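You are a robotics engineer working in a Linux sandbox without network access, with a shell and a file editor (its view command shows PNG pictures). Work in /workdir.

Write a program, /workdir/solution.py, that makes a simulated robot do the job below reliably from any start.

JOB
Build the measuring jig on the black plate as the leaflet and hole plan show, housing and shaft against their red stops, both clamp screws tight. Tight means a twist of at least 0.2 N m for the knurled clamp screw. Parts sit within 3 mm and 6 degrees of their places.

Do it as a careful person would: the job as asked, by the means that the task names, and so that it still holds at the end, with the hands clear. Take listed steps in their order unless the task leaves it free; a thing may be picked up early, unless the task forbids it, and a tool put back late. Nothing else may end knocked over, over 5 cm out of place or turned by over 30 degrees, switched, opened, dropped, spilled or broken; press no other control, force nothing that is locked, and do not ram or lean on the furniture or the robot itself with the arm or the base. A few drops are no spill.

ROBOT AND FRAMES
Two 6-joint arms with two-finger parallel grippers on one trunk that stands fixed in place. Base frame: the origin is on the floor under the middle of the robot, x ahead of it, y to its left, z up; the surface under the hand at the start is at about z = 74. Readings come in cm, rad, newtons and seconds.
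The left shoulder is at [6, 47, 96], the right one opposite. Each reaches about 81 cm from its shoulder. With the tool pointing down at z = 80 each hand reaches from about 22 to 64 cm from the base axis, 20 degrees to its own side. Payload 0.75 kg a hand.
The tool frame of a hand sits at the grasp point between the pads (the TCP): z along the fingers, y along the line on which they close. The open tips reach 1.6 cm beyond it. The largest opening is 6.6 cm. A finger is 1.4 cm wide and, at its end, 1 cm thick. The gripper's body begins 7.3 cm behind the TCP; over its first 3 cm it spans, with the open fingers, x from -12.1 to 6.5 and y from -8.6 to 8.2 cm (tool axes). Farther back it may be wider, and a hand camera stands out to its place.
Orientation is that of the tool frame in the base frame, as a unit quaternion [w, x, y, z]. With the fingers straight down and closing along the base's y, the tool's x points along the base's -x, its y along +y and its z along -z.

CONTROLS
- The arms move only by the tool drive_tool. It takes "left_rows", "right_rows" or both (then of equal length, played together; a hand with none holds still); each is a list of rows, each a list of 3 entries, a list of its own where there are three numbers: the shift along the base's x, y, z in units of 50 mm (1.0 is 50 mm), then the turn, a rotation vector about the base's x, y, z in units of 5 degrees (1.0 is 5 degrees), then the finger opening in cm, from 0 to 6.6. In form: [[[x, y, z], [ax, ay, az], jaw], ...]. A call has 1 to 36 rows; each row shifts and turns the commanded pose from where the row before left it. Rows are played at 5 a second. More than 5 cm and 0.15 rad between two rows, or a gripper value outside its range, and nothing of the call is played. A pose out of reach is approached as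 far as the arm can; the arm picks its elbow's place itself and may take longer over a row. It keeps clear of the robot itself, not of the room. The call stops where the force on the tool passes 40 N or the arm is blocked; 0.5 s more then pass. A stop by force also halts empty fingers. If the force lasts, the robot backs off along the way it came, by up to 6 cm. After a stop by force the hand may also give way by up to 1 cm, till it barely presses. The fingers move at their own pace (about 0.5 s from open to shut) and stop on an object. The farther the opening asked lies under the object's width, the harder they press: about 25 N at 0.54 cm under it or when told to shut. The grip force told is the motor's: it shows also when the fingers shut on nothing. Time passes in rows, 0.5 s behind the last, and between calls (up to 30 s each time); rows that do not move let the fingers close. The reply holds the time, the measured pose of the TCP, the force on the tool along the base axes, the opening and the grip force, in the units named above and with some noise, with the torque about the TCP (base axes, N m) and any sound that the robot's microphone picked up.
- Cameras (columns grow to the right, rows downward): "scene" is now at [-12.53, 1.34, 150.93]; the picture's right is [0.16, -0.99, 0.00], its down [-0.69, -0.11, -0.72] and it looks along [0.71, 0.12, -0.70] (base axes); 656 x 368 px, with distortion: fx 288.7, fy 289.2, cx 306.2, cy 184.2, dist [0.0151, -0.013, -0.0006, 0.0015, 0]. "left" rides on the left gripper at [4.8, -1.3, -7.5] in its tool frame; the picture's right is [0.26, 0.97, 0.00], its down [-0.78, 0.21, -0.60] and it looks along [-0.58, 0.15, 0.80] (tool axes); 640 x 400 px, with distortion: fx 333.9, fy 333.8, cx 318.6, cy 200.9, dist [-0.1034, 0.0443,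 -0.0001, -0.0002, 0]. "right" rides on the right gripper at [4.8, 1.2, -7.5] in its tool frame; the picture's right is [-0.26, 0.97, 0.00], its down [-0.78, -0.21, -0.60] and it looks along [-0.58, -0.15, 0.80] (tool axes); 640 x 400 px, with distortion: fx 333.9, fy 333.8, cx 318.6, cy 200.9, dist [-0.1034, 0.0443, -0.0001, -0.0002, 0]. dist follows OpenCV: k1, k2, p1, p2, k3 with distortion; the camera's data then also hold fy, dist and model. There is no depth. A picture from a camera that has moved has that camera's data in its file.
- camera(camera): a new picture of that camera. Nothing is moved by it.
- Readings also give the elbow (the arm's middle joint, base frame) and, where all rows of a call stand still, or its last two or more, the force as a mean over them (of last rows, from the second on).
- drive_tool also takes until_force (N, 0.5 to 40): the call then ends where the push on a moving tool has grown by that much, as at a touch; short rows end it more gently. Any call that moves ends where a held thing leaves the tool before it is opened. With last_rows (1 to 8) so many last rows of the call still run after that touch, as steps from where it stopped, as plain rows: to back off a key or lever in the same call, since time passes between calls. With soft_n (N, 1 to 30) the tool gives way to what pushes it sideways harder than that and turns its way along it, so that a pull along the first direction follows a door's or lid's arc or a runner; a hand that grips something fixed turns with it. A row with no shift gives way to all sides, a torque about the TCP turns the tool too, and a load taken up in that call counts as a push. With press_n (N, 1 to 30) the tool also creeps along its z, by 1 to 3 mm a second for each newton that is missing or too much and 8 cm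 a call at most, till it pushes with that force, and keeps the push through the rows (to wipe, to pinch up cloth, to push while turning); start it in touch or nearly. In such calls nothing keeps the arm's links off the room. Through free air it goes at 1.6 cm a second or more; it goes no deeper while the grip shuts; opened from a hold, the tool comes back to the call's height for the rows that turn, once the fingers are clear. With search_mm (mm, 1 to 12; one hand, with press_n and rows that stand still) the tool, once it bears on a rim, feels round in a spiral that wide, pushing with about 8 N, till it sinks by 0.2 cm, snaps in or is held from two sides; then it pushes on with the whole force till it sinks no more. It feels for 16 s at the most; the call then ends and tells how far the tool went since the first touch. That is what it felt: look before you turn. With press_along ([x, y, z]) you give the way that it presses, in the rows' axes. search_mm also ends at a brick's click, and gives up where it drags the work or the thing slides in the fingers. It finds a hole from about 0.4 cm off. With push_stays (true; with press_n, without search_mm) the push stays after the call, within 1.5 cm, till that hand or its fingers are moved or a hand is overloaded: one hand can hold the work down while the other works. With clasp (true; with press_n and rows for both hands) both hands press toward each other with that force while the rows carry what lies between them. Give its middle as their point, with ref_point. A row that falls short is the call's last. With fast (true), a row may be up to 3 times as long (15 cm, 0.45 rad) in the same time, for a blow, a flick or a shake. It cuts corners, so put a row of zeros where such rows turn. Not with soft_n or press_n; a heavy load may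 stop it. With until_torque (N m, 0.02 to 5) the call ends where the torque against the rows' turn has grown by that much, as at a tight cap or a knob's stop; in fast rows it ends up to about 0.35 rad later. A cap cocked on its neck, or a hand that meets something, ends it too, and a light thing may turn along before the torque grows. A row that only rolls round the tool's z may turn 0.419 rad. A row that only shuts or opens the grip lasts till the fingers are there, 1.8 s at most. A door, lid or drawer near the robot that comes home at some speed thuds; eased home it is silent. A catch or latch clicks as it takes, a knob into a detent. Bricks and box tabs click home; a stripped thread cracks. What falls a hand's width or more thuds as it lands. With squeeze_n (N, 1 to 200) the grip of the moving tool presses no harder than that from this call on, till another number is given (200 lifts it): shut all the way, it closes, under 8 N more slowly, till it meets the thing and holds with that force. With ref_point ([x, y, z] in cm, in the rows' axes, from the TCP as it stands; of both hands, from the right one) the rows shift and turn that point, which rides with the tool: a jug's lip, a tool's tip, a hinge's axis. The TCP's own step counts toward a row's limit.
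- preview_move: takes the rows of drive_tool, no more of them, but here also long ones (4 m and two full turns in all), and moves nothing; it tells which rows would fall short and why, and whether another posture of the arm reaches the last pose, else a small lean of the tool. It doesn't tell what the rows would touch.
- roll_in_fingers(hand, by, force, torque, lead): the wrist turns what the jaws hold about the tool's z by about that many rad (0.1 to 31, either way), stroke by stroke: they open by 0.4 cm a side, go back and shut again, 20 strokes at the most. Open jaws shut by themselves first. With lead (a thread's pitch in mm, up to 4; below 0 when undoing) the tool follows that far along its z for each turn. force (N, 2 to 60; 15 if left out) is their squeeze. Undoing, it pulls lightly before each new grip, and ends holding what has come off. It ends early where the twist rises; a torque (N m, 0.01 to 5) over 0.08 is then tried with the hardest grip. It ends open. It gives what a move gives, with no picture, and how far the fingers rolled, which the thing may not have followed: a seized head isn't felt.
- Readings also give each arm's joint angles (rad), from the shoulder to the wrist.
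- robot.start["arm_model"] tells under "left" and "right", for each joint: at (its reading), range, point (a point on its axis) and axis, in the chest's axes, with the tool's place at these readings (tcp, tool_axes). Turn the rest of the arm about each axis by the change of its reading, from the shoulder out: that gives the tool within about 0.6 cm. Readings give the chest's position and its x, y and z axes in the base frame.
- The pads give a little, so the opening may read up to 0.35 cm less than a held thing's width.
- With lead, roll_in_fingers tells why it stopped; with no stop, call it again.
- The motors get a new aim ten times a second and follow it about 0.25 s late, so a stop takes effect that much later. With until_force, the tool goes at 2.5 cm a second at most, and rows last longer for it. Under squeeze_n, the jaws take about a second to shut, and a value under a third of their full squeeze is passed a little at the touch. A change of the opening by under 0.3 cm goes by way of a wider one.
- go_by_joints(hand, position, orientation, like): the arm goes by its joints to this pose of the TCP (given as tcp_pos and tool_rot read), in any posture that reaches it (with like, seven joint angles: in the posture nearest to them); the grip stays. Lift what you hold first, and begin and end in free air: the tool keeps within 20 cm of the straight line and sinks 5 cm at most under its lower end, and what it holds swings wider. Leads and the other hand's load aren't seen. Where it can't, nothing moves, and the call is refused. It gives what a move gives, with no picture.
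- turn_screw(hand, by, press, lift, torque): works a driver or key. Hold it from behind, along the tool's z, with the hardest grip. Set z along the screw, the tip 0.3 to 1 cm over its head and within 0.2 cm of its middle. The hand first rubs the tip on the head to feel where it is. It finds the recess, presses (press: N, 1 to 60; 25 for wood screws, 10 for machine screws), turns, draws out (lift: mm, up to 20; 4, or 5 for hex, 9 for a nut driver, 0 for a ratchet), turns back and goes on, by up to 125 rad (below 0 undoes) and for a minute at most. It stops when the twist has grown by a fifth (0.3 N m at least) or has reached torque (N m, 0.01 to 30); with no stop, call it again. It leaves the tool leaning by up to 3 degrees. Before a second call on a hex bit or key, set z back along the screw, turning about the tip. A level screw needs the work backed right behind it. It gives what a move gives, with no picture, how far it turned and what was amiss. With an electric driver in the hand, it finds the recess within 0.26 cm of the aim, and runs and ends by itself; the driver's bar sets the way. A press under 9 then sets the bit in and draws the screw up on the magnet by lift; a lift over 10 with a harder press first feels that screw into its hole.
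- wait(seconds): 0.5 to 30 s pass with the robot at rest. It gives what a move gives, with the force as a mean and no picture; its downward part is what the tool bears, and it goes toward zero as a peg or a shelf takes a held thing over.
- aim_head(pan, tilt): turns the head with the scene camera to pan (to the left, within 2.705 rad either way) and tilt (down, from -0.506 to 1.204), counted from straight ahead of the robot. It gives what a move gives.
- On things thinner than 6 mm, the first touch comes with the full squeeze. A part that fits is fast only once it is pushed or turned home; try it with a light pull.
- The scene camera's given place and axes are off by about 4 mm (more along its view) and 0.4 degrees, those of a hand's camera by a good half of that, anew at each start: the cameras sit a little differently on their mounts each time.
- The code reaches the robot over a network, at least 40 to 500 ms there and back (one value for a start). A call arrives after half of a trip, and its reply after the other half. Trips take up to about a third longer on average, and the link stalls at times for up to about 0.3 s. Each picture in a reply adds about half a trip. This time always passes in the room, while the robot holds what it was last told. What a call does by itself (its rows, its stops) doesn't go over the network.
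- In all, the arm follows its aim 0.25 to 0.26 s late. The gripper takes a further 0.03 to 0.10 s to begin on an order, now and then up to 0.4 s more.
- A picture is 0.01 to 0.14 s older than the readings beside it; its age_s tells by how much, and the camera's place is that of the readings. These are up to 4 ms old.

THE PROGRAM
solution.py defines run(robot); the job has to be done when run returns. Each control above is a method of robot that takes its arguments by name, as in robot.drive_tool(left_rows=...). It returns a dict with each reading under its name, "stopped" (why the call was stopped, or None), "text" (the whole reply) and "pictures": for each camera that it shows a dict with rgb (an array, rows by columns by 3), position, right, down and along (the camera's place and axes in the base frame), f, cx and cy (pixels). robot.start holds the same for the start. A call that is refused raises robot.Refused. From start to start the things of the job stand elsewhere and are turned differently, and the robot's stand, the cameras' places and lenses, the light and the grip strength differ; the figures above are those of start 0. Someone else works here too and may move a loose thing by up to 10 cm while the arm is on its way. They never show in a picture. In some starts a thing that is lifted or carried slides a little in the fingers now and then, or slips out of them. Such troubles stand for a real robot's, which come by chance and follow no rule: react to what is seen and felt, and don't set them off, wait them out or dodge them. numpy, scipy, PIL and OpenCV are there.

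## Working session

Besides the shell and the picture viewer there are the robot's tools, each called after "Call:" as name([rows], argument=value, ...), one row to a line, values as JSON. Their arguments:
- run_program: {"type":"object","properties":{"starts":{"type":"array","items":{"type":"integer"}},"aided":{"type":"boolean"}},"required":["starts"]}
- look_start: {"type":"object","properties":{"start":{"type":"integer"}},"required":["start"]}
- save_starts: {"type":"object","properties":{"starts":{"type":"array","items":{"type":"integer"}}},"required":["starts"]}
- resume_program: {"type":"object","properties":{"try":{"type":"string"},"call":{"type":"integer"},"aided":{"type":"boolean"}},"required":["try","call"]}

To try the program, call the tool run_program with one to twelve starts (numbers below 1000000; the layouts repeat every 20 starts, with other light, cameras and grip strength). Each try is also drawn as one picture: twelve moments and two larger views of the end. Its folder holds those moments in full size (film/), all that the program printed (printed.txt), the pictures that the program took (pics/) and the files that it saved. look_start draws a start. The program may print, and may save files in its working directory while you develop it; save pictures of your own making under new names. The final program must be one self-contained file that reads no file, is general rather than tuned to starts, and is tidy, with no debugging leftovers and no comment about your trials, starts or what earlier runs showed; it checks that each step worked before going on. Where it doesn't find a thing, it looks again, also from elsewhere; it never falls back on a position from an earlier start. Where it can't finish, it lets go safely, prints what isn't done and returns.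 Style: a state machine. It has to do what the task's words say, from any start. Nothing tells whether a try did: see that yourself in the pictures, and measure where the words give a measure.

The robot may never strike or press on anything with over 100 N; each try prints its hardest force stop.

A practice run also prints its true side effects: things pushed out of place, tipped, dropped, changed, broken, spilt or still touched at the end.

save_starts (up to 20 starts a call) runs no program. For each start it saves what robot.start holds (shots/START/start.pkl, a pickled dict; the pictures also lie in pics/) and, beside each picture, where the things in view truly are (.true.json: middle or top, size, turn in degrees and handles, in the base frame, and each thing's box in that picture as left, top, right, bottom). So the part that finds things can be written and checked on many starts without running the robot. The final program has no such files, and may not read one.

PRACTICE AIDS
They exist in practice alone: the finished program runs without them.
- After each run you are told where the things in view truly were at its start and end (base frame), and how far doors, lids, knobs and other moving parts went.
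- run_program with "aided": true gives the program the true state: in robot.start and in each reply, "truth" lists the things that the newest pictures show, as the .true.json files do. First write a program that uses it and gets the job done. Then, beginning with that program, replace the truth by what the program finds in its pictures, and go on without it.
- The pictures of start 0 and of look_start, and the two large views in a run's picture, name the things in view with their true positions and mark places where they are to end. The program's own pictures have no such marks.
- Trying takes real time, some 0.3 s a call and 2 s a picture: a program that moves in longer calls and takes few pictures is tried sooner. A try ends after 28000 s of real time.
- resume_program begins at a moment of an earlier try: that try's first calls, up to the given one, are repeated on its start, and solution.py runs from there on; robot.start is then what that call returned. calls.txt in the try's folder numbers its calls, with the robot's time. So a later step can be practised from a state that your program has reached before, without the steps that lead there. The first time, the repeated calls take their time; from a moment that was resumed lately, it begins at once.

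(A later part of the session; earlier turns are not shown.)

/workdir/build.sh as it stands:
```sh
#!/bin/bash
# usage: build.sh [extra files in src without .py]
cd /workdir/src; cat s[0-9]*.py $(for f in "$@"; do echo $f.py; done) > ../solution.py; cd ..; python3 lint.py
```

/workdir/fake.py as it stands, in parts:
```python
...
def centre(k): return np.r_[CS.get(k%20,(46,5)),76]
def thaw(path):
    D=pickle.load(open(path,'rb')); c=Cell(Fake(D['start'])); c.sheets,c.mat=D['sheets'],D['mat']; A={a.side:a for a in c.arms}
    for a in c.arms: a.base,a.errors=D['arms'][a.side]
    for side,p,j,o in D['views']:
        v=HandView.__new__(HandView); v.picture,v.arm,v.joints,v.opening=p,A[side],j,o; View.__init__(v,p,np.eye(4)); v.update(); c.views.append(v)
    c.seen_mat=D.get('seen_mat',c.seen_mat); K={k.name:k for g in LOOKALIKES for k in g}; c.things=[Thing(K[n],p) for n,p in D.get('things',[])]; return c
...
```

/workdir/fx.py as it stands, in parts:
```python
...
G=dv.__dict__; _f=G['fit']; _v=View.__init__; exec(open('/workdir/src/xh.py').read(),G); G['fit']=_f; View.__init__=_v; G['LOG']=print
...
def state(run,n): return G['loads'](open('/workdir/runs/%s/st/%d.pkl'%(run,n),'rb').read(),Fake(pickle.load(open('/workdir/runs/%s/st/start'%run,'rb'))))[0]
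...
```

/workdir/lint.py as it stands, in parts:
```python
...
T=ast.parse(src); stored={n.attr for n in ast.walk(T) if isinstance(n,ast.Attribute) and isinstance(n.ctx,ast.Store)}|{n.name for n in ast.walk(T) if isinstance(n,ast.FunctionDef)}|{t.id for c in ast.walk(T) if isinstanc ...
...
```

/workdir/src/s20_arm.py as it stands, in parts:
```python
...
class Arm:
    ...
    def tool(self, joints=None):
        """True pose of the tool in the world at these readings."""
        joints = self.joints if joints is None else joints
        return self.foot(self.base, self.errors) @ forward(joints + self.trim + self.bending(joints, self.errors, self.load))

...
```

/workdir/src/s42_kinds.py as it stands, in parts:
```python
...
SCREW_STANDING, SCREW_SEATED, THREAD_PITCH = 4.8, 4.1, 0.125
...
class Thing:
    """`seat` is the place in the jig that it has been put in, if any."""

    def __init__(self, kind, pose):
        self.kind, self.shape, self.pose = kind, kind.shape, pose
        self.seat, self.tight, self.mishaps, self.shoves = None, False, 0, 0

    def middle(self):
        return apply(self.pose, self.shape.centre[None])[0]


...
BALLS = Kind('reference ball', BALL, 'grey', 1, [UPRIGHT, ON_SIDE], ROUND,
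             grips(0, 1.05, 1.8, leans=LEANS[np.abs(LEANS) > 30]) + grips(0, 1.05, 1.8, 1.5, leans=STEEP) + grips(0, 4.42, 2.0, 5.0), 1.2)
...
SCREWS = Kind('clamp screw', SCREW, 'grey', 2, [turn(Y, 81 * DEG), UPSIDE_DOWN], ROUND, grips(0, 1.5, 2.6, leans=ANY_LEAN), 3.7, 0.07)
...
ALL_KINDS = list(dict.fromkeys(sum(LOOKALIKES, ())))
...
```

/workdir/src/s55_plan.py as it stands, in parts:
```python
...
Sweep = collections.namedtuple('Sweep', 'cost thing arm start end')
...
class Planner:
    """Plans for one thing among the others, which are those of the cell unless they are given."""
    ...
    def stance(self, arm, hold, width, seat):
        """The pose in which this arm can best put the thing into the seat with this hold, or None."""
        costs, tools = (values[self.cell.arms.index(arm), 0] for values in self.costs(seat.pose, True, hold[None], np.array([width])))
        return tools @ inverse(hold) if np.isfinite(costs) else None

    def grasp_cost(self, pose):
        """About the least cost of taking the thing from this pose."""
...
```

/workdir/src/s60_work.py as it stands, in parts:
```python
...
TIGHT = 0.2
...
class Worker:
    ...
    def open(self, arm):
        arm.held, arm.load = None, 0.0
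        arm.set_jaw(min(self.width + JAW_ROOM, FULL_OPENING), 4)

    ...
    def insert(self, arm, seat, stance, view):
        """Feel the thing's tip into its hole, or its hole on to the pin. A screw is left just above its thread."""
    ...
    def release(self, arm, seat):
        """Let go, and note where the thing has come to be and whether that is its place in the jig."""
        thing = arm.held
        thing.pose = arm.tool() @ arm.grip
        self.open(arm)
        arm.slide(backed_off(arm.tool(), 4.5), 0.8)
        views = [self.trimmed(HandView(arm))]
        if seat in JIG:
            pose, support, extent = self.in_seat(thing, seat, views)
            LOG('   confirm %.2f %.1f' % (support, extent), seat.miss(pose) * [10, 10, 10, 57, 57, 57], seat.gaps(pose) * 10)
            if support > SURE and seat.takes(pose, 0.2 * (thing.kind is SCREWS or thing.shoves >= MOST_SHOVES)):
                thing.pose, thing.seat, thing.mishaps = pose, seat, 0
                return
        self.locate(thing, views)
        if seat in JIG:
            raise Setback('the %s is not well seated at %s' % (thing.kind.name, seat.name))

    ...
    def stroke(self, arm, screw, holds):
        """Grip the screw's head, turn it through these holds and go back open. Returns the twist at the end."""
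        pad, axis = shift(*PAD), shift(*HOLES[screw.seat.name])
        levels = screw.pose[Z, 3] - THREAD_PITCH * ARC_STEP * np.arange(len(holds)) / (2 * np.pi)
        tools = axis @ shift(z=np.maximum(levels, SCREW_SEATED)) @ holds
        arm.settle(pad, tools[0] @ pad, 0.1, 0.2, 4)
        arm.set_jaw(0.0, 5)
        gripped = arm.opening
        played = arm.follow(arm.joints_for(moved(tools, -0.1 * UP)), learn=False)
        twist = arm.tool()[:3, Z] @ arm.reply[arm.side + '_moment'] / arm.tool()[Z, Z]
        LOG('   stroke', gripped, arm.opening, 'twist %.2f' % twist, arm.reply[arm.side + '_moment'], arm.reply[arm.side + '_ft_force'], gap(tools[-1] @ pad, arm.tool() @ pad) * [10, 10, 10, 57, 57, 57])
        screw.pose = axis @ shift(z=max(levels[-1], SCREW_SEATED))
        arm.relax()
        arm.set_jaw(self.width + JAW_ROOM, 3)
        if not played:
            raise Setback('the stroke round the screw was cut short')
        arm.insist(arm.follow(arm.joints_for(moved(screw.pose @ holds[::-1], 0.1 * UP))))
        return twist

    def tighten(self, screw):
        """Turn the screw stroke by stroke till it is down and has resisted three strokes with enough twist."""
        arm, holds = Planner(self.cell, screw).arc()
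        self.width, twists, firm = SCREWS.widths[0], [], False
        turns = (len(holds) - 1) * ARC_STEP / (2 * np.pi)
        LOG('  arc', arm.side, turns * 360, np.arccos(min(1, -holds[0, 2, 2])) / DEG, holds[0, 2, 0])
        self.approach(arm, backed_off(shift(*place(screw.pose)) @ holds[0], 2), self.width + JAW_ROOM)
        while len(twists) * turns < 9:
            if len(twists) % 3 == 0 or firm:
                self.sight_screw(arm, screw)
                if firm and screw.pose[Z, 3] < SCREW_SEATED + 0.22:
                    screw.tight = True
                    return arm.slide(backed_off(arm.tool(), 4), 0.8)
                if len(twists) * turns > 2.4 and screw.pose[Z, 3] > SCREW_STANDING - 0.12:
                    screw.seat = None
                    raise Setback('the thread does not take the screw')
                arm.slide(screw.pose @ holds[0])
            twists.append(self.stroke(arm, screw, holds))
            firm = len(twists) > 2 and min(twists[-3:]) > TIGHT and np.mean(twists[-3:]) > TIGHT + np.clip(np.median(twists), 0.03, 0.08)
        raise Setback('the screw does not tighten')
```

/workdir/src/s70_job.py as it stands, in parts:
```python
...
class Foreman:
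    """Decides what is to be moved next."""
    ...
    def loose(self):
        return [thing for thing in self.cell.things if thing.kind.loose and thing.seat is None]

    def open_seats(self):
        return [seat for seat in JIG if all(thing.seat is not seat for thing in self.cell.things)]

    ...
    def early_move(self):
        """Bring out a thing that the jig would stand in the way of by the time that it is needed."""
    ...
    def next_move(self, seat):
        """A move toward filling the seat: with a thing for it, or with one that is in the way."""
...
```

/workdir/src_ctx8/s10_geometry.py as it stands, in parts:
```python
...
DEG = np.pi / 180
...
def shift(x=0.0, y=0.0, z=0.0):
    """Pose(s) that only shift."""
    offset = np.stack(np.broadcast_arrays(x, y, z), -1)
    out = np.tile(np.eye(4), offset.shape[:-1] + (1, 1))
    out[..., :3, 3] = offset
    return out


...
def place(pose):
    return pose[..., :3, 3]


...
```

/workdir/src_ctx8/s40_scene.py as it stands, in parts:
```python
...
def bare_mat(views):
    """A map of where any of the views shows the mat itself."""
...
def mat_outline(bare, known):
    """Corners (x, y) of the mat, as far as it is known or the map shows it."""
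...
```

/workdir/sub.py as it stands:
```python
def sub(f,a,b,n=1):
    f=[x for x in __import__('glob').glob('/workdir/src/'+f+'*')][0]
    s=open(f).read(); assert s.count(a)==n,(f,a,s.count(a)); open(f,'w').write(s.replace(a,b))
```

```bash
cd /workdir; cat > e1.py <<'E'
from sub import sub
sub('s42',"self.seat, self.tight, self.mishaps, self.shoves = None, False, 0, 0","self.seat, self.mishaps, self.shoves = None, 0, 0\n        self.twists, self.tight = [], False")
sub('s42','''"""`seat` is the place in the jig that it has been put in, if any."""''','''"""`seat` is the place in the jig that it has been put in, if any. A screw's `twists` are those of its strokes."""''')
sub('s60',"self.width, twists, firm = SCREWS.widths[0], [], False","self.width, twists = SCREWS.widths[0], screw.twists")
sub('s60','''        while len(twists) * turns < 9:
            if len(twists) % 3 == 0 or firm:
''','''        for count in range(int(11 / turns) - len(twists)):
            beyond = np.array(twists[-3:]) - np.clip(np.median(twists[:8] or [0]), -0.05, 0.1)
            firm = len(twists) > 8 and beyond.mean() > TIGHT and beyond.min() > 0.75 * TIGHT
            if count % 3 == 0 or firm:
''')
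sub('s60',"            firm = len(twists) > 2 and min(twists[-3:]) > TIGHT and np.mean(twists[-3:]) > TIGHT + np.clip(np.median(twists), 0.03, 0.08)\n","")
sub('s60',"thing.pose, thing.seat, thing.mishaps = pose, seat, 0","thing.pose, thing.seat, thing.mishaps, thing.twists = pose, seat, 0, []")
sub('s60','''        twist = arm.tool()[:3, Z] @''','''        twist = arm.tool()[:3, Z] @''')
sub('s60','''        screw.pose = axis @ shift(z=max(levels[-1], SCREW_SEATED))
''','''        screw.pose = axis @ shift(z=max(levels[-1], SCREW_SEATED))
''')
E
python3 e1.py; ./build.sh xh xs
cat > tp.py <<'E'
from fx import *
import dv
G['LOG']=lambda *a,**k:None
def load(k):
    runs=sorted(glob.glob('/workdir/runs/01[6-9]_start*/st/start')+glob.glob('/workdir/runs/0[2-9]*_start*/st/start'))
    runs=[r.split('/')[3] for r in runs if int(r.split('/')[3].split('start')[1])%20==k]
    if runs:
        c=state(runs[0],min(int(n[:-4]) for n in os.listdir('/workdir/runs/%s/st'%runs[0]) if n[0]!='s')).cell
        c.things=[(lambda n:(n))(Thing(t.kind,t.pose)) for t in c.things]; return c
    c=thaw(glob.glob('/workdir/runs/01[23]_start%d/cell.pkl'%k)[0]); c.sheets,T=pickle.load(open('/workdir/things%d.pkl'%k,'rb')); K={k.name:k for k in ALL_KINDS}
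    c.things=[Thing(K[n],p) for n,p in T]; c.seen_mat=mat_outline(bare_mat(c.views),c.seen_mat); return c
tl=lambda T:'%3.0f%s'%(np.arccos(min(1,-T[2,2]))/DEG,'c' if T[2,0]<0 else 'd')
nm=lambda K:K.name.split()[0 if K not in(SCREWS,BALLS) else 1][:5]
def step(c,F,seat,m,quiet=False):
    th=m.thing
    if isinstance(m,Sweep):
        print(' SWEEP',nm(th.kind),th.middle().round(1),m.arm.side[0],tl(m.start),(place(m.end)-place(m.start)).round(1)[:2],'%.1f'%Planner(c,th).grasp_cost(m.after),end=';'); th.pose=m.after; th.mishaps+=1; return
    if not quiet and (m.cost>3.5 or m.seat is not seat): print(' %s>%s %s %.1f%s%s;'%(nm(th.kind),m.seat.name[-4:],m.arm.side[0],m.cost,tl(m.tool),tl(m.stance@m.hold)),end='')
    th.pose=m.seat.pose; th.seat=seat if m.seat is seat else None
if __name__=='__main__':
  for k in map(int,sys.argv[1].split(',')):
    c=load(k); F=Foreman(c); t=time.process_time(); print('==',k,centre(k)[:2]); n=0
    while F.open_seats() and n<40:
        seat=F.open_seats()[0]; m=F.early_move(); n+=1
        if m: print(' early',end='')
        m=m or F.next_move(seat)
        if m is None:
            C=[th for th in F.loose() if th.kind is seat.kind]; print(' NO ROUTE',seat.kind.name,seat.name,[th.middle().round(1) for th in C],end='')
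            th=C[0] if C else Thing(seat.kind,seat.pose); th.pose,th.seat=seat.pose,seat; c.things=list(dict.fromkeys(c.things+[th])); continue
        step(c,F,seat,m)
    print('\n  moves',n,'cpu %.0f'%(time.process_time()-t))
E
python3 - <<'E'
import sys; sys.path.insert(0,'/workdir')
from sub import sub
sub('s55',"'cost thing arm start end')","'cost thing arm start end after')")
sub('s55',"sweeps.append(Sweep(cost, self.thing, arm, start, end))","sweeps.append(Sweep(cost, self.thing, arm, start, end, after))")
E
export OPENBLAS_NUM_THREADS=1; (timeout 550 python3 -u tp.py 2,3,6,12 > a.txt 2>&1 &) ; timeout 550 python3 -u tp.py 7,10,17 > b.txt 2>&1; sleep 20; cat a.txt b.txt
```

```text
== 2 [56 -5]
 early SWEEP strap [ 16.5 -42.1  -1.6] r  35c [-5.7 -1.3] 1.5; early SWEEP vee [11.  18.3 -1.3] l  35c [-3.3 -1. ] 3.8; rest>C4 l 4.2 46c 45d; stop>A3 l 4.2 43d 45d; stop>E2 l 9.5 23c 23c; stop>A5 r 3.8 39d 39d; stop>E3 l 7.6 21c 23c; NO ROUTE reference ball E1 [] vee>E3 l 9.1 23d 23d; vee> mat l 16.3 34c 34c; vee>D9 r 6.0 45c 45d; strap>B6 r 4.8 39c 40c; screw> mat r 10.7 28c 31c;
  moves 25 cpu 60
== 3 [41  0]
 early SWEEP strap [19.8 -3.5 -1.6] r  35c [1.5 2.4] 6.3; early strap> mat l 16.0 45c 45c; rest>C4 l 4.4 45c 45d; stop>A9 l 4.1 40d 39d; vee>E6 l 5.8 11c 11c; vee>D9 l 3.6 34c 34c; screw>B6 r 6.4 28d 56c; screw> mat r 8.9  3c  2c; screw>D4 r 3.8 25d 56c;
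  moves 22 cpu 74
== 6 [51  0]
 early SWEEP strap [13.9 -7.  -1.6] r  35c [0.6 2.7] inf; early SWEEP strap [13.7 -5.3 -1.6] r  49c [ 2.8 -0.1] inf; stop>E5 l 6.4 22c 23c; heel>B7 l 3.5 40c 40c; ball>E1 l 9.5 32c 56d; vee>E6 l 7.1 24c 23c; vee>E6 l 6.9 23c 23c;== 7 [46  5]
 rest>C4 l 6.0 34d 56c; vee>E8 l 7.3 23d 23d; vee> mat l 12.3  1d  0c; vee>D9 l 5.9 45c 45d; housi>ests r 4.1 40c 40c; strap> mat r 11.7 34c 34c;
  moves 21 cpu 61
== 10 [56  0]
 stop>A5 l 5.2 45d 45d; stop>E5 l 7.7 23c 23c; ball>E1 l 10.3 44c 45d; vee>E5 l 10.1 34d 34d; vee>E6 l 10.4 40c 40c; housi>ests r 5.8 45c 45c; strap>B6 r 6.9 45c 45c; strap>D4 l 4.1 34d 34d; NO ROUTE clamp screw D4 [array([ 14.6, -28.3,  -1.2])]
  moves 21 cpu 70
== 17 [41 10]
 strap> mat r 10.8 33d 34d; screw>D4 r 3.9 41d 40c;
  moves 19 cpu 46
```

```bash
cd /workdir; ls; wc -l src/*.py; cat build.sh
```

```text
C1.pkl
C5.pkl
C6.pkl
a.txt
a16.txt
a17.txt
a6.txt
b.txt
build.sh
calib.py
dv.py
e1.py
fake.py
fx.py
kin.py
lay.py
lg.sh
lint.py
old
old5.pkl
old5.py
pics
pl0.py
pl1.py
q.py
runs
sb.sh
shots
show.py
sight.pkl
smoke.py
solution.py
src
src_ctx4
src_ctx5
src_ctx8
start0
sub.py
t.py
t2.py
t3.py
things0.pkl
things1.pkl
things10.pkl
things11.pkl
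things12.pkl
things16.pkl
things17.pkl
things18.pkl
things2.pkl
things3.pkl
things6.pkl
things7.pkl
things8.pkl
tp.py
tq.py
tune.py
tune2.py
v
v.png
    17 src/dev_log.py
   166 src/s10_geometry.py
   173 src/s15_shapes.py
   239 src/s20_arm.py
   183 src/s30_view.py
   130 src/s35_fit.py
   111 src/s40_scene.py
   146 src/s42_kinds.py
   231 src/s45_find.py
   278 src/s50_cell.py
   272 src/s55_plan.py
   343 src/s60_work.py
   210 src/s70_job.py
    13 src/x10.py
    19 src/x12.py
    33 src/x6.py
    21 src/x7.py
    28 src/x78.py
     6 src/x8.py
    15 src/x9.py
    55 src/x_common.py
    77 src/xh.py
     1 src/xs.py
  2767 total
#!/bin/bash
# usage: build.sh [extra files in src without .py]
cd /workdir/src; cat s[0-9]*.py $(for f in "$@"; do echo $f.py; done) > ../solution.py; cd ..; python3 lint.py
```

```bash
cd /workdir; cat src/s55_plan.py
```

```text
# ---------------------------------------------------------------------------------------------
# Planning: which arm takes a thing how, and where it is set down on the way if need be
# ---------------------------------------------------------------------------------------------

STEEPEST_LEAN, STEEPEST_JAWS = 62 * DEG, 35 * DEG
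STOPOVER_COST, UNCHECKED_COST, HIDDEN_TIP_COST = 5.0, 1.0, 10.0
ARC_STEP = 7.5 * DEG
JOINT_ROOM = np.array([0.07, 0.015, 0.07, 0.07, 0.07, 0.07])

Move = collections.namedtuple('Move', 'cost thing arm tool hold width seat stance')
Sweep = collections.namedtuple('Sweep', 'cost thing arm start end after')


def backed_off(tools, distance):
    """Poses on the way in and out: midway between straight up and back along the fingers."""
    return moved(tools, distance * unit(UP - tools[..., :3, Z]))


def wrists(arm, tools):
    """Where the wrist is for these poses, counted from the shoulder."""
    return place(tools) - HAND * tools[:, :3, Z] - place(arm.foot(arm.base, arm.errors))


def strain(arm, tools):
    """How awkward these poses are for the arm; infinite where it cannot take them and rise from them."""
    costs, wrist = np.full(len(tools), np.inf), wrists(arm, tools)
    index = np.nonzero((length(wrist) < 59.5) & (length(wrist + 9.5 * UP) < 59.9) & (length(wrist[:, :2]) > 14)
                       & (-tools[:, Z, Z] > np.cos(STEEPEST_LEAN)) & (np.abs(tools[:, Z, Y]) < np.sin(STEEPEST_JAWS)))[0]
    joints = arm.joints_for(tools[index])
    _, _, bend, roll, pitch, spin = joints.T
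    costs[index] = np.where(within_limits(joints, JOINT_ROOM), 0, np.inf) + (
        (np.arccos(np.clip(-tools[index, Z, Z], -1, 1)) / 0.7) ** 2 + 8 * tools[index, Z, Y] ** 2 + 0.3 * roll ** 2
        + 1.5 * ramp(-bend, -0.85, -0.4) + ramp(-pitch, -0.65, -0.3) + ramp(pitch, 1.85, 2.05) + ramp(np.abs(spin), 2.6, 2.9))
    return costs


def bodies_of(things):
    return [(PLATE, UPRIGHT)] + [(thing.shape, thing.pose) for thing in things]


def distance_to(bodies, points):
    return np.min([shape.distance(apply(inverse(pose), points)) for shape, pose in bodies] + [np.full(len(points), np.inf)], 0)


class Planner:
    """Plans for one thing among the others, which are those of the cell unless they are given."""

    def __init__(self, cell, thing, others=None):
        self.cell, self.thing, self.kind = cell, thing, thing.kind
        self.others = [other for other in (cell.things if others is None else others) if other is not thing]
        self.obstacles = bodies_of(self.others) + cell.walls(None)[:-2]
        self.open_holes = PLAIN_HOLES[heights(bodies_of(self.others), PLAIN_HOLES[:, :2]) < 0.1]

    def crowding(self, pose, tools, openings):
        """How tight it is for the hand at these poses, and on its ways in and out, with the thing in that pose."""
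        around = [body for body in self.obstacles if distance_to([body], place(pose)[None])[0] < 28]
        room = np.full(len(tools), 0.4)
        for opening in np.unique(openings):
            points, needs = hand_points(opening)
            for way, itself in [(tools, 0), (backed_off(tools, 1.5), 1), (backed_off(tools, 3.2), 1),
                                (backed_off(tools, 5), 1), (moved(tools, 2 * UP), 0), (moved(tools, 4.5 * UP), 0)]:
                index = np.nonzero((openings == opening) & (room > 0))[0]
                if len(index):
                    room[index] = np.minimum(room[index], clearance(
                        way[index], points, needs, around + [(self.kind.shape, pose)] * itself, enough=0.4))
        return np.where(room > 0, 1.5 * (1 - room / 0.4) ** 2, np.inf)

    def blindness(self, arm, pose, tools):
        """A cost for seeing few of the plate's rings from just above these poses."""
        if not len(tools) or length(PLAIN_HOLES[:, :2] - place(pose)[:2]).min() > 3:
            return 0.0
        return 1.2 * np.exp(-self.cell.sights(arm, moved(tools, 3 * UP), self.open_holes, 2.0)[0].sum(1) / 4)

    def tools(self, pose, holds):
        """The tool's poses for each hold and each of the thing's stances in this pose."""
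        return self.kind.levelled(pose) @ self.kind.stances @ holds[:, None]

    def costs(self, pose, exact=True, holds=None, widths=None):
        """For each arm and hold: the least cost of having the thing in this pose, and the tool's pose then."""
        holds, widths = (self.kind.holds, self.kind.widths) if holds is None else (holds, widths)
        tools = self.tools(pose, holds)
        flat = tools.reshape(-1, 4, 4)
        costs = np.array([strain(arm, flat) for arm in self.cell.arms])
        if exact:
            index = np.nonzero(np.isfinite(costs).any(0))[0]
            costs[:, index] += self.crowding(pose, flat[index], np.repeat(widths + JAW_ROOM, tools.shape[1])[index])
            for arm, own in zip(self.cell.arms, costs):
                own[np.isfinite(own)] += self.blindness(arm, pose, flat[np.isfinite(own)])
        else:
            costs += UNCHECKED_COST
        costs = costs.reshape((-1,) + tools.shape[:2]) + self.kind.stance_costs
        return costs.min(2), tools[np.arange(len(holds)), costs.argmin(2)]

    def stance(self, arm, hold, width, seat):
        """The pose in which this arm can best put the thing into the seat with this hold, or None."""
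        costs, tools = (values[self.cell.arms.index(arm), 0] for values in self.costs(seat.pose, True, hold[None], np.array([width])))
        return tools @ inverse(hold) if np.isfinite(costs) else None

    def grasp_cost(self, pose):
        """About the least cost of taking the thing from this pose."""
        kind = self.kind
        for some in np.split(np.argsort((self.costs(pose, False)[0] + kind.hold_costs).min(0)), [6, 30]):
            cost = (self.costs(pose, True, kind.holds[some], kind.widths[some])[0] + kind.hold_costs[some]).min(initial=np.inf)
            if np.isfinite(cost):
                break
        return cost

    def seat_costs(self, seat, exact):
        loose = [(other.shape, other.pose) for other in self.others if other.seat is None and other.kind.loose]
        blocked = exact and distance_to(loose, apply(seat.pose, self.kind.shape.skin)).min() < 0.5
        costs = self.costs(seat.pose, exact)[0] + (np.inf if blocked else 0.0)
        if self.kind is SCREWS and seat.depth:
            eyes = place(self.kind.holds @ self.cell.arms[0].lens()) - place(seat.tip)
            costs += HIDDEN_TIP_COST * (length(eyes[:, :2]) < 0.28 * eyes[:, Z])
        return costs

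    def buried(self):
        """Whether another thing lies on this one."""
        return any(distance_to([(self.kind.shape, self.thing.pose)], apply(shift(z=-0.4) @ other.pose, other.shape.skin)).min() < -0.15
                   for other in self.others if other.seat is None and other.kind.loose and other.middle()[Z] > self.thing.middle()[Z] + 0.2)

    def free_spots(self, count):
        """Places on the mat with room for the thing: some between the arms, some near it."""
        spots = self.cell.open_mat(1.0)
        spots = spots[within(self.cell.seen_mat, spots, 5.5) & ((spots[:, X] < 0) | (np.abs(spots[:, Y]) > 30))]
        room = np.minimum(distance_to(self.obstacles, spots), self.kind.shape.radius + 4)
        spots, room = spots[room > 4.5], room[room > 4.5]
        reaches = np.array([length(spots - place(arm.base @ arm.shoulder)) for arm in self.cell.arms])
        prices = np.array([reaches.max(0), length(spots - self.thing.middle()) + 2 * np.abs(reaches.min(0) - 46)]) - 1.5 * room
        chosen = []
        for k in range(min(count, len(spots))):
            chosen.append(spots[prices[k % 2].argmin()])
            prices += 100 * (length(spots - chosen[-1]) < 7)
        return np.reshape(chosen, (-1, 3)) * [1, 1, 0] + TABLE * UP

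    def on_mat(self, lies):
        """Seats at free places on the mat, with the thing lying in one of these ways."""
        shape, seats = self.kind.shape, []
        for spot, lie in itertools.product(self.free_spots(6), lies):
            lying = pose_from(lie[:3, :3], np.zeros(3)) @ shift(*-shape.centre)
            for pose in shift(*spot) @ ROUND[::24 if self.kind.round and abs(lie[Z, Z]) == 1 else 2] @ shift(z=-apply(lying, shape.corners)[:, Z].min()) @ lying:
                skin = apply(pose, shape.skin[::4])
                if distance_to(self.obstacles, skin).min() > 1.2 and within(self.cell.seen_mat, skin, 1.0).all():
                    seats.append(Seat(self.kind, pose, 'the mat', shape.centre))
        return seats

    def stopovers(self):
        """Seats in which the thing can wait: in spare holes of the plate, or lying on the mat."""
        kind, seats = self.kind, []
        if kind.spigot and kind is not SCREWS:
            taken = bodies_of(self.others)[1:] + [(seat.kind.shape, seat.pose) for seat in FULL_JIG]
            seats += [in_hole(kind, name, yaw) for name, hole in HOLES.items() for yaw in range(0, 1 if kind.round else 180, 30)
                      if distance_to(taken, hole + np.arange(0.5, 5)[:, None] * UP).min() > 1.55]
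        seats += self.on_mat([lie for lie in kind.lies if lie[Z, Z] < 0.5] if kind.spigot else kind.lies[:1])
        return [seat for seat in seats if length(seat.miss(self.thing.pose) * np.repeat([1, 5], 3)) > 1.5]

    def way_out(self, arm, width, seats):
        """For a thing in the hand: the easiest of these seats that it can be put in, and its pose there."""
        hold, own = inverse(arm.grip), self.cell.arms.index(arm)
        costs = [self.costs(seat.pose, False, hold[None], np.array([width]))[0][own, 0] for seat in seats]
        for k in np.argsort(costs)[:np.isfinite(costs).sum()]:
            stance = self.stance(arm, hold, width, seats[k])
            if stance is not None:
                return seats[k], stance

    def first_move(self, goal, direct=True):
        """The first move on the best route to the goal, or None. Unless the route is to be direct, the
        thing will wait at its first stopover, and it does not matter what is in the way of the goal now."""
        kind = self.kind
        start, tools = self.costs(self.thing.pose)
        start = start + kind.hold_costs
        seats, table, exact = [goal], [self.seat_costs(goal, direct)], {0}
        if not np.isfinite(start).any() or not np.isfinite(table[0]).any() or self.buried():
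            return None
        if not direct or (start + table[0]).min() > STOPOVER_COST + 2:
            seats += self.stopovers()
            table += [self.seat_costs(seat, False) for seat in seats[1:]]
        table = np.array(table)
        while len(exact) < 40:
            onward = [np.r_[0, np.full(len(seats) - 1, np.inf)]]
            for _ in range(3):
                carried = (table + onward[-1][:, None, None]).min(0)
                onward.append(np.r_[0, STOPOVER_COST + (table[1:] + kind.hold_costs + carried).min((1, 2), initial=np.inf)])
            totals = start + table + onward.pop()[:, None, None]
            totals[0] += 0 if direct else np.inf
            first, arm, hold = np.unravel_index(totals.argmin(), totals.shape)
            if not np.isfinite(totals.min()):
                return None
            route = [first]
            while route[-1] != 0:
                route.append((table[route[-1]] + kind.hold_costs + table + onward.pop()[:, None, None]).min((1, 2)).argmin())
            if exact.issuperset(route):
                tool, arm, hold, width = tools[arm, hold], self.cell.arms[arm], kind.holds[hold], kind.widths[hold]
                return Move(totals.min(), self.thing, arm, tool, hold, width, seats[first], self.stance(arm, hold, width, seats[first]))
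            for k in set(route) - exact:
                table[k] = self.seat_costs(seats[k], True)
            exact.update(route)

    def arc(self):
        """The arm and the holds, one after the other, for the best clockwise stroke round a standing screw's head."""
        angles, arcs = -np.arange(0, 2 * np.pi - 0.01, ARC_STEP), []
        holds = [hold for hold, _, _ in grips(0, 1.5, 2.6, 0, [0], STEEP, slice(1))]
        pose = shift(*HOLES[self.thing.seat.name]) @ shift(z=SCREW_SEATED)
        for arm, hold in itertools.product(self.cell.arms, holds):
            tools = pose @ turn(Z, angles) @ hold
            costs = strain(arm, tools)
            good = np.isfinite(costs)
            costs[good] += self.crowding(pose, tools[good], np.full(good.sum(), 2.6 + JAW_ROOM))
            joints = arm.joints_for(tools)
            for first, count in itertools.product(range(len(angles)), range(4, 22)):
                index = (first + np.arange(count)) % len(angles)
                if np.abs(np.diff(joints[index], axis=0)).max() < 0.3:
                    arcs.append((costs[index].mean() + 70 / count, arm, turn(Z, angles[index]) @ hold))
        cost, *arc = min(arcs, key=lambda arc: arc[0], default=[np.inf])
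        if not np.isfinite(cost):
            raise Setback('no hand can turn the screw at ' + self.thing.seat.name)
        return arc

    def outcomes(self):
        """Ways to push the lying thing by one of its ends: where, which way, how far, and its pose then."""
        pose, middle = self.thing.pose, self.thing.middle()
        spread = (apply(pose, self.kind.shape.skin) - middle) * [1, 1, 0]
        axis = np.linalg.svd(spread - spread.mean(0), full_matrices=False)[2][0]
        half = np.abs(spread @ axis).max()
        for end, angle, share in itertools.product((-half, half), (60, 90, 120, -60, -90, -120), (0.6, 1.0, 1.4)):
            way, distance = turn(Z, angle * DEG)[:3, :3] @ axis, share * max(half, 3)
            spot, pivot = middle + 0.65 * end * axis, middle - 0.5 * end * axis
            before, after = spot - pivot, spot + distance * way - pivot
            yield spot, way, distance, (shift(*(spot + distance * way)) @ turn(Z, np.arctan2(np.cross(before, after)[Z], before @ after))
                                        @ shift(*-spot) @ pose)

    def stroke(self, arm, spot, way, distance):
        """The easiest (cost, start, end) of the shut fingers for such a push."""
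        points, needs = hand_points(0.0)
        away = spot - place(arm.base @ arm.shoulder)
        angles = grid([-25, 0, 25], np.arange(0, 52, 7), [0, 45, -45, 90, -90, 160, -160]) * DEG
        tools = (turn(Z, np.arctan2(away[Y], away[X]) + angles[:, 0]) @ turn(Y, -angles[:, 1]) @ FINGERS_DOWN
                 @ turn(Z, angles[:, 2]) @ shift(*-PAD) @ shift(z=-0.8))
        floor = max(apply(self.thing.pose, self.kind.shape.corners)[:, Z].min(), TABLE)
        starts = moved(tools, spot * [1, 1, 0] + (floor + 0.25 - apply(tools, FINGER_POINTS)[..., Z].min(1))[:, None] * UP)
        for _ in range(16):
            touching = clearance(starts, points[::2], 0.4, [(self.kind.shape, self.thing.pose)], 2 * TABLE) < 0
            starts[touching] = moved(starts[touching], -0.35 * way)
        ends = moved(starts, (distance + 0.5) * way)
        costs = strain(arm, starts) + strain(arm, ends)
        for tools in (starts, moved(starts, distance / 2 * way), ends, moved(starts, 3 * UP), moved(ends, 3 * UP)):
            index = np.nonzero(np.isfinite(costs))[0]
            costs[index] += np.where(clearance(tools[index], points, needs, self.obstacles) > 0, 0, np.inf)
        return costs.min(), starts[costs.argmin()], ends[costs.argmin()]

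    def sweep(self):
        """A push with the fingertips that brings a thing that cannot be taken nearer to that, or None."""
        def stretch(pose):
            tools = self.tools(pose, self.kind.holds).reshape(-1, 4, 4)
            tools = tools[(tools[:, Z, Z] < -0.75) & (np.abs(tools[:, Z, Y]) < 0.3)]
            return min(length(wrists(arm, tools)).min(initial=99) for arm in self.cell.arms)

        raised = shift(z=0.4)
        outcomes = [outcome for outcome in self.outcomes()
                    if distance_to(self.obstacles, apply(raised @ outcome[3], self.kind.shape.skin)).min() > 0.3]
        sweeps = []
        for spot, way, distance, after in sorted(outcomes, key=lambda outcome: stretch(outcome[3])):
            for arm in self.cell.arms:
                cost, start, end = self.stroke(arm, spot, way, distance)
                if np.isfinite(cost):
                    cost = 0.3 * cost + min(self.grasp_cost(after), 10) + 0.5 * stretch(after) + RANDOM.uniform(0, self.thing.mishaps)
                    sweeps.append(Sweep(cost, self.thing, arm, start, end, after))
            if len(sweeps) >= 6:
                break
        return min(sweeps, key=lambda sweep: sweep.cost, default=None)
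```

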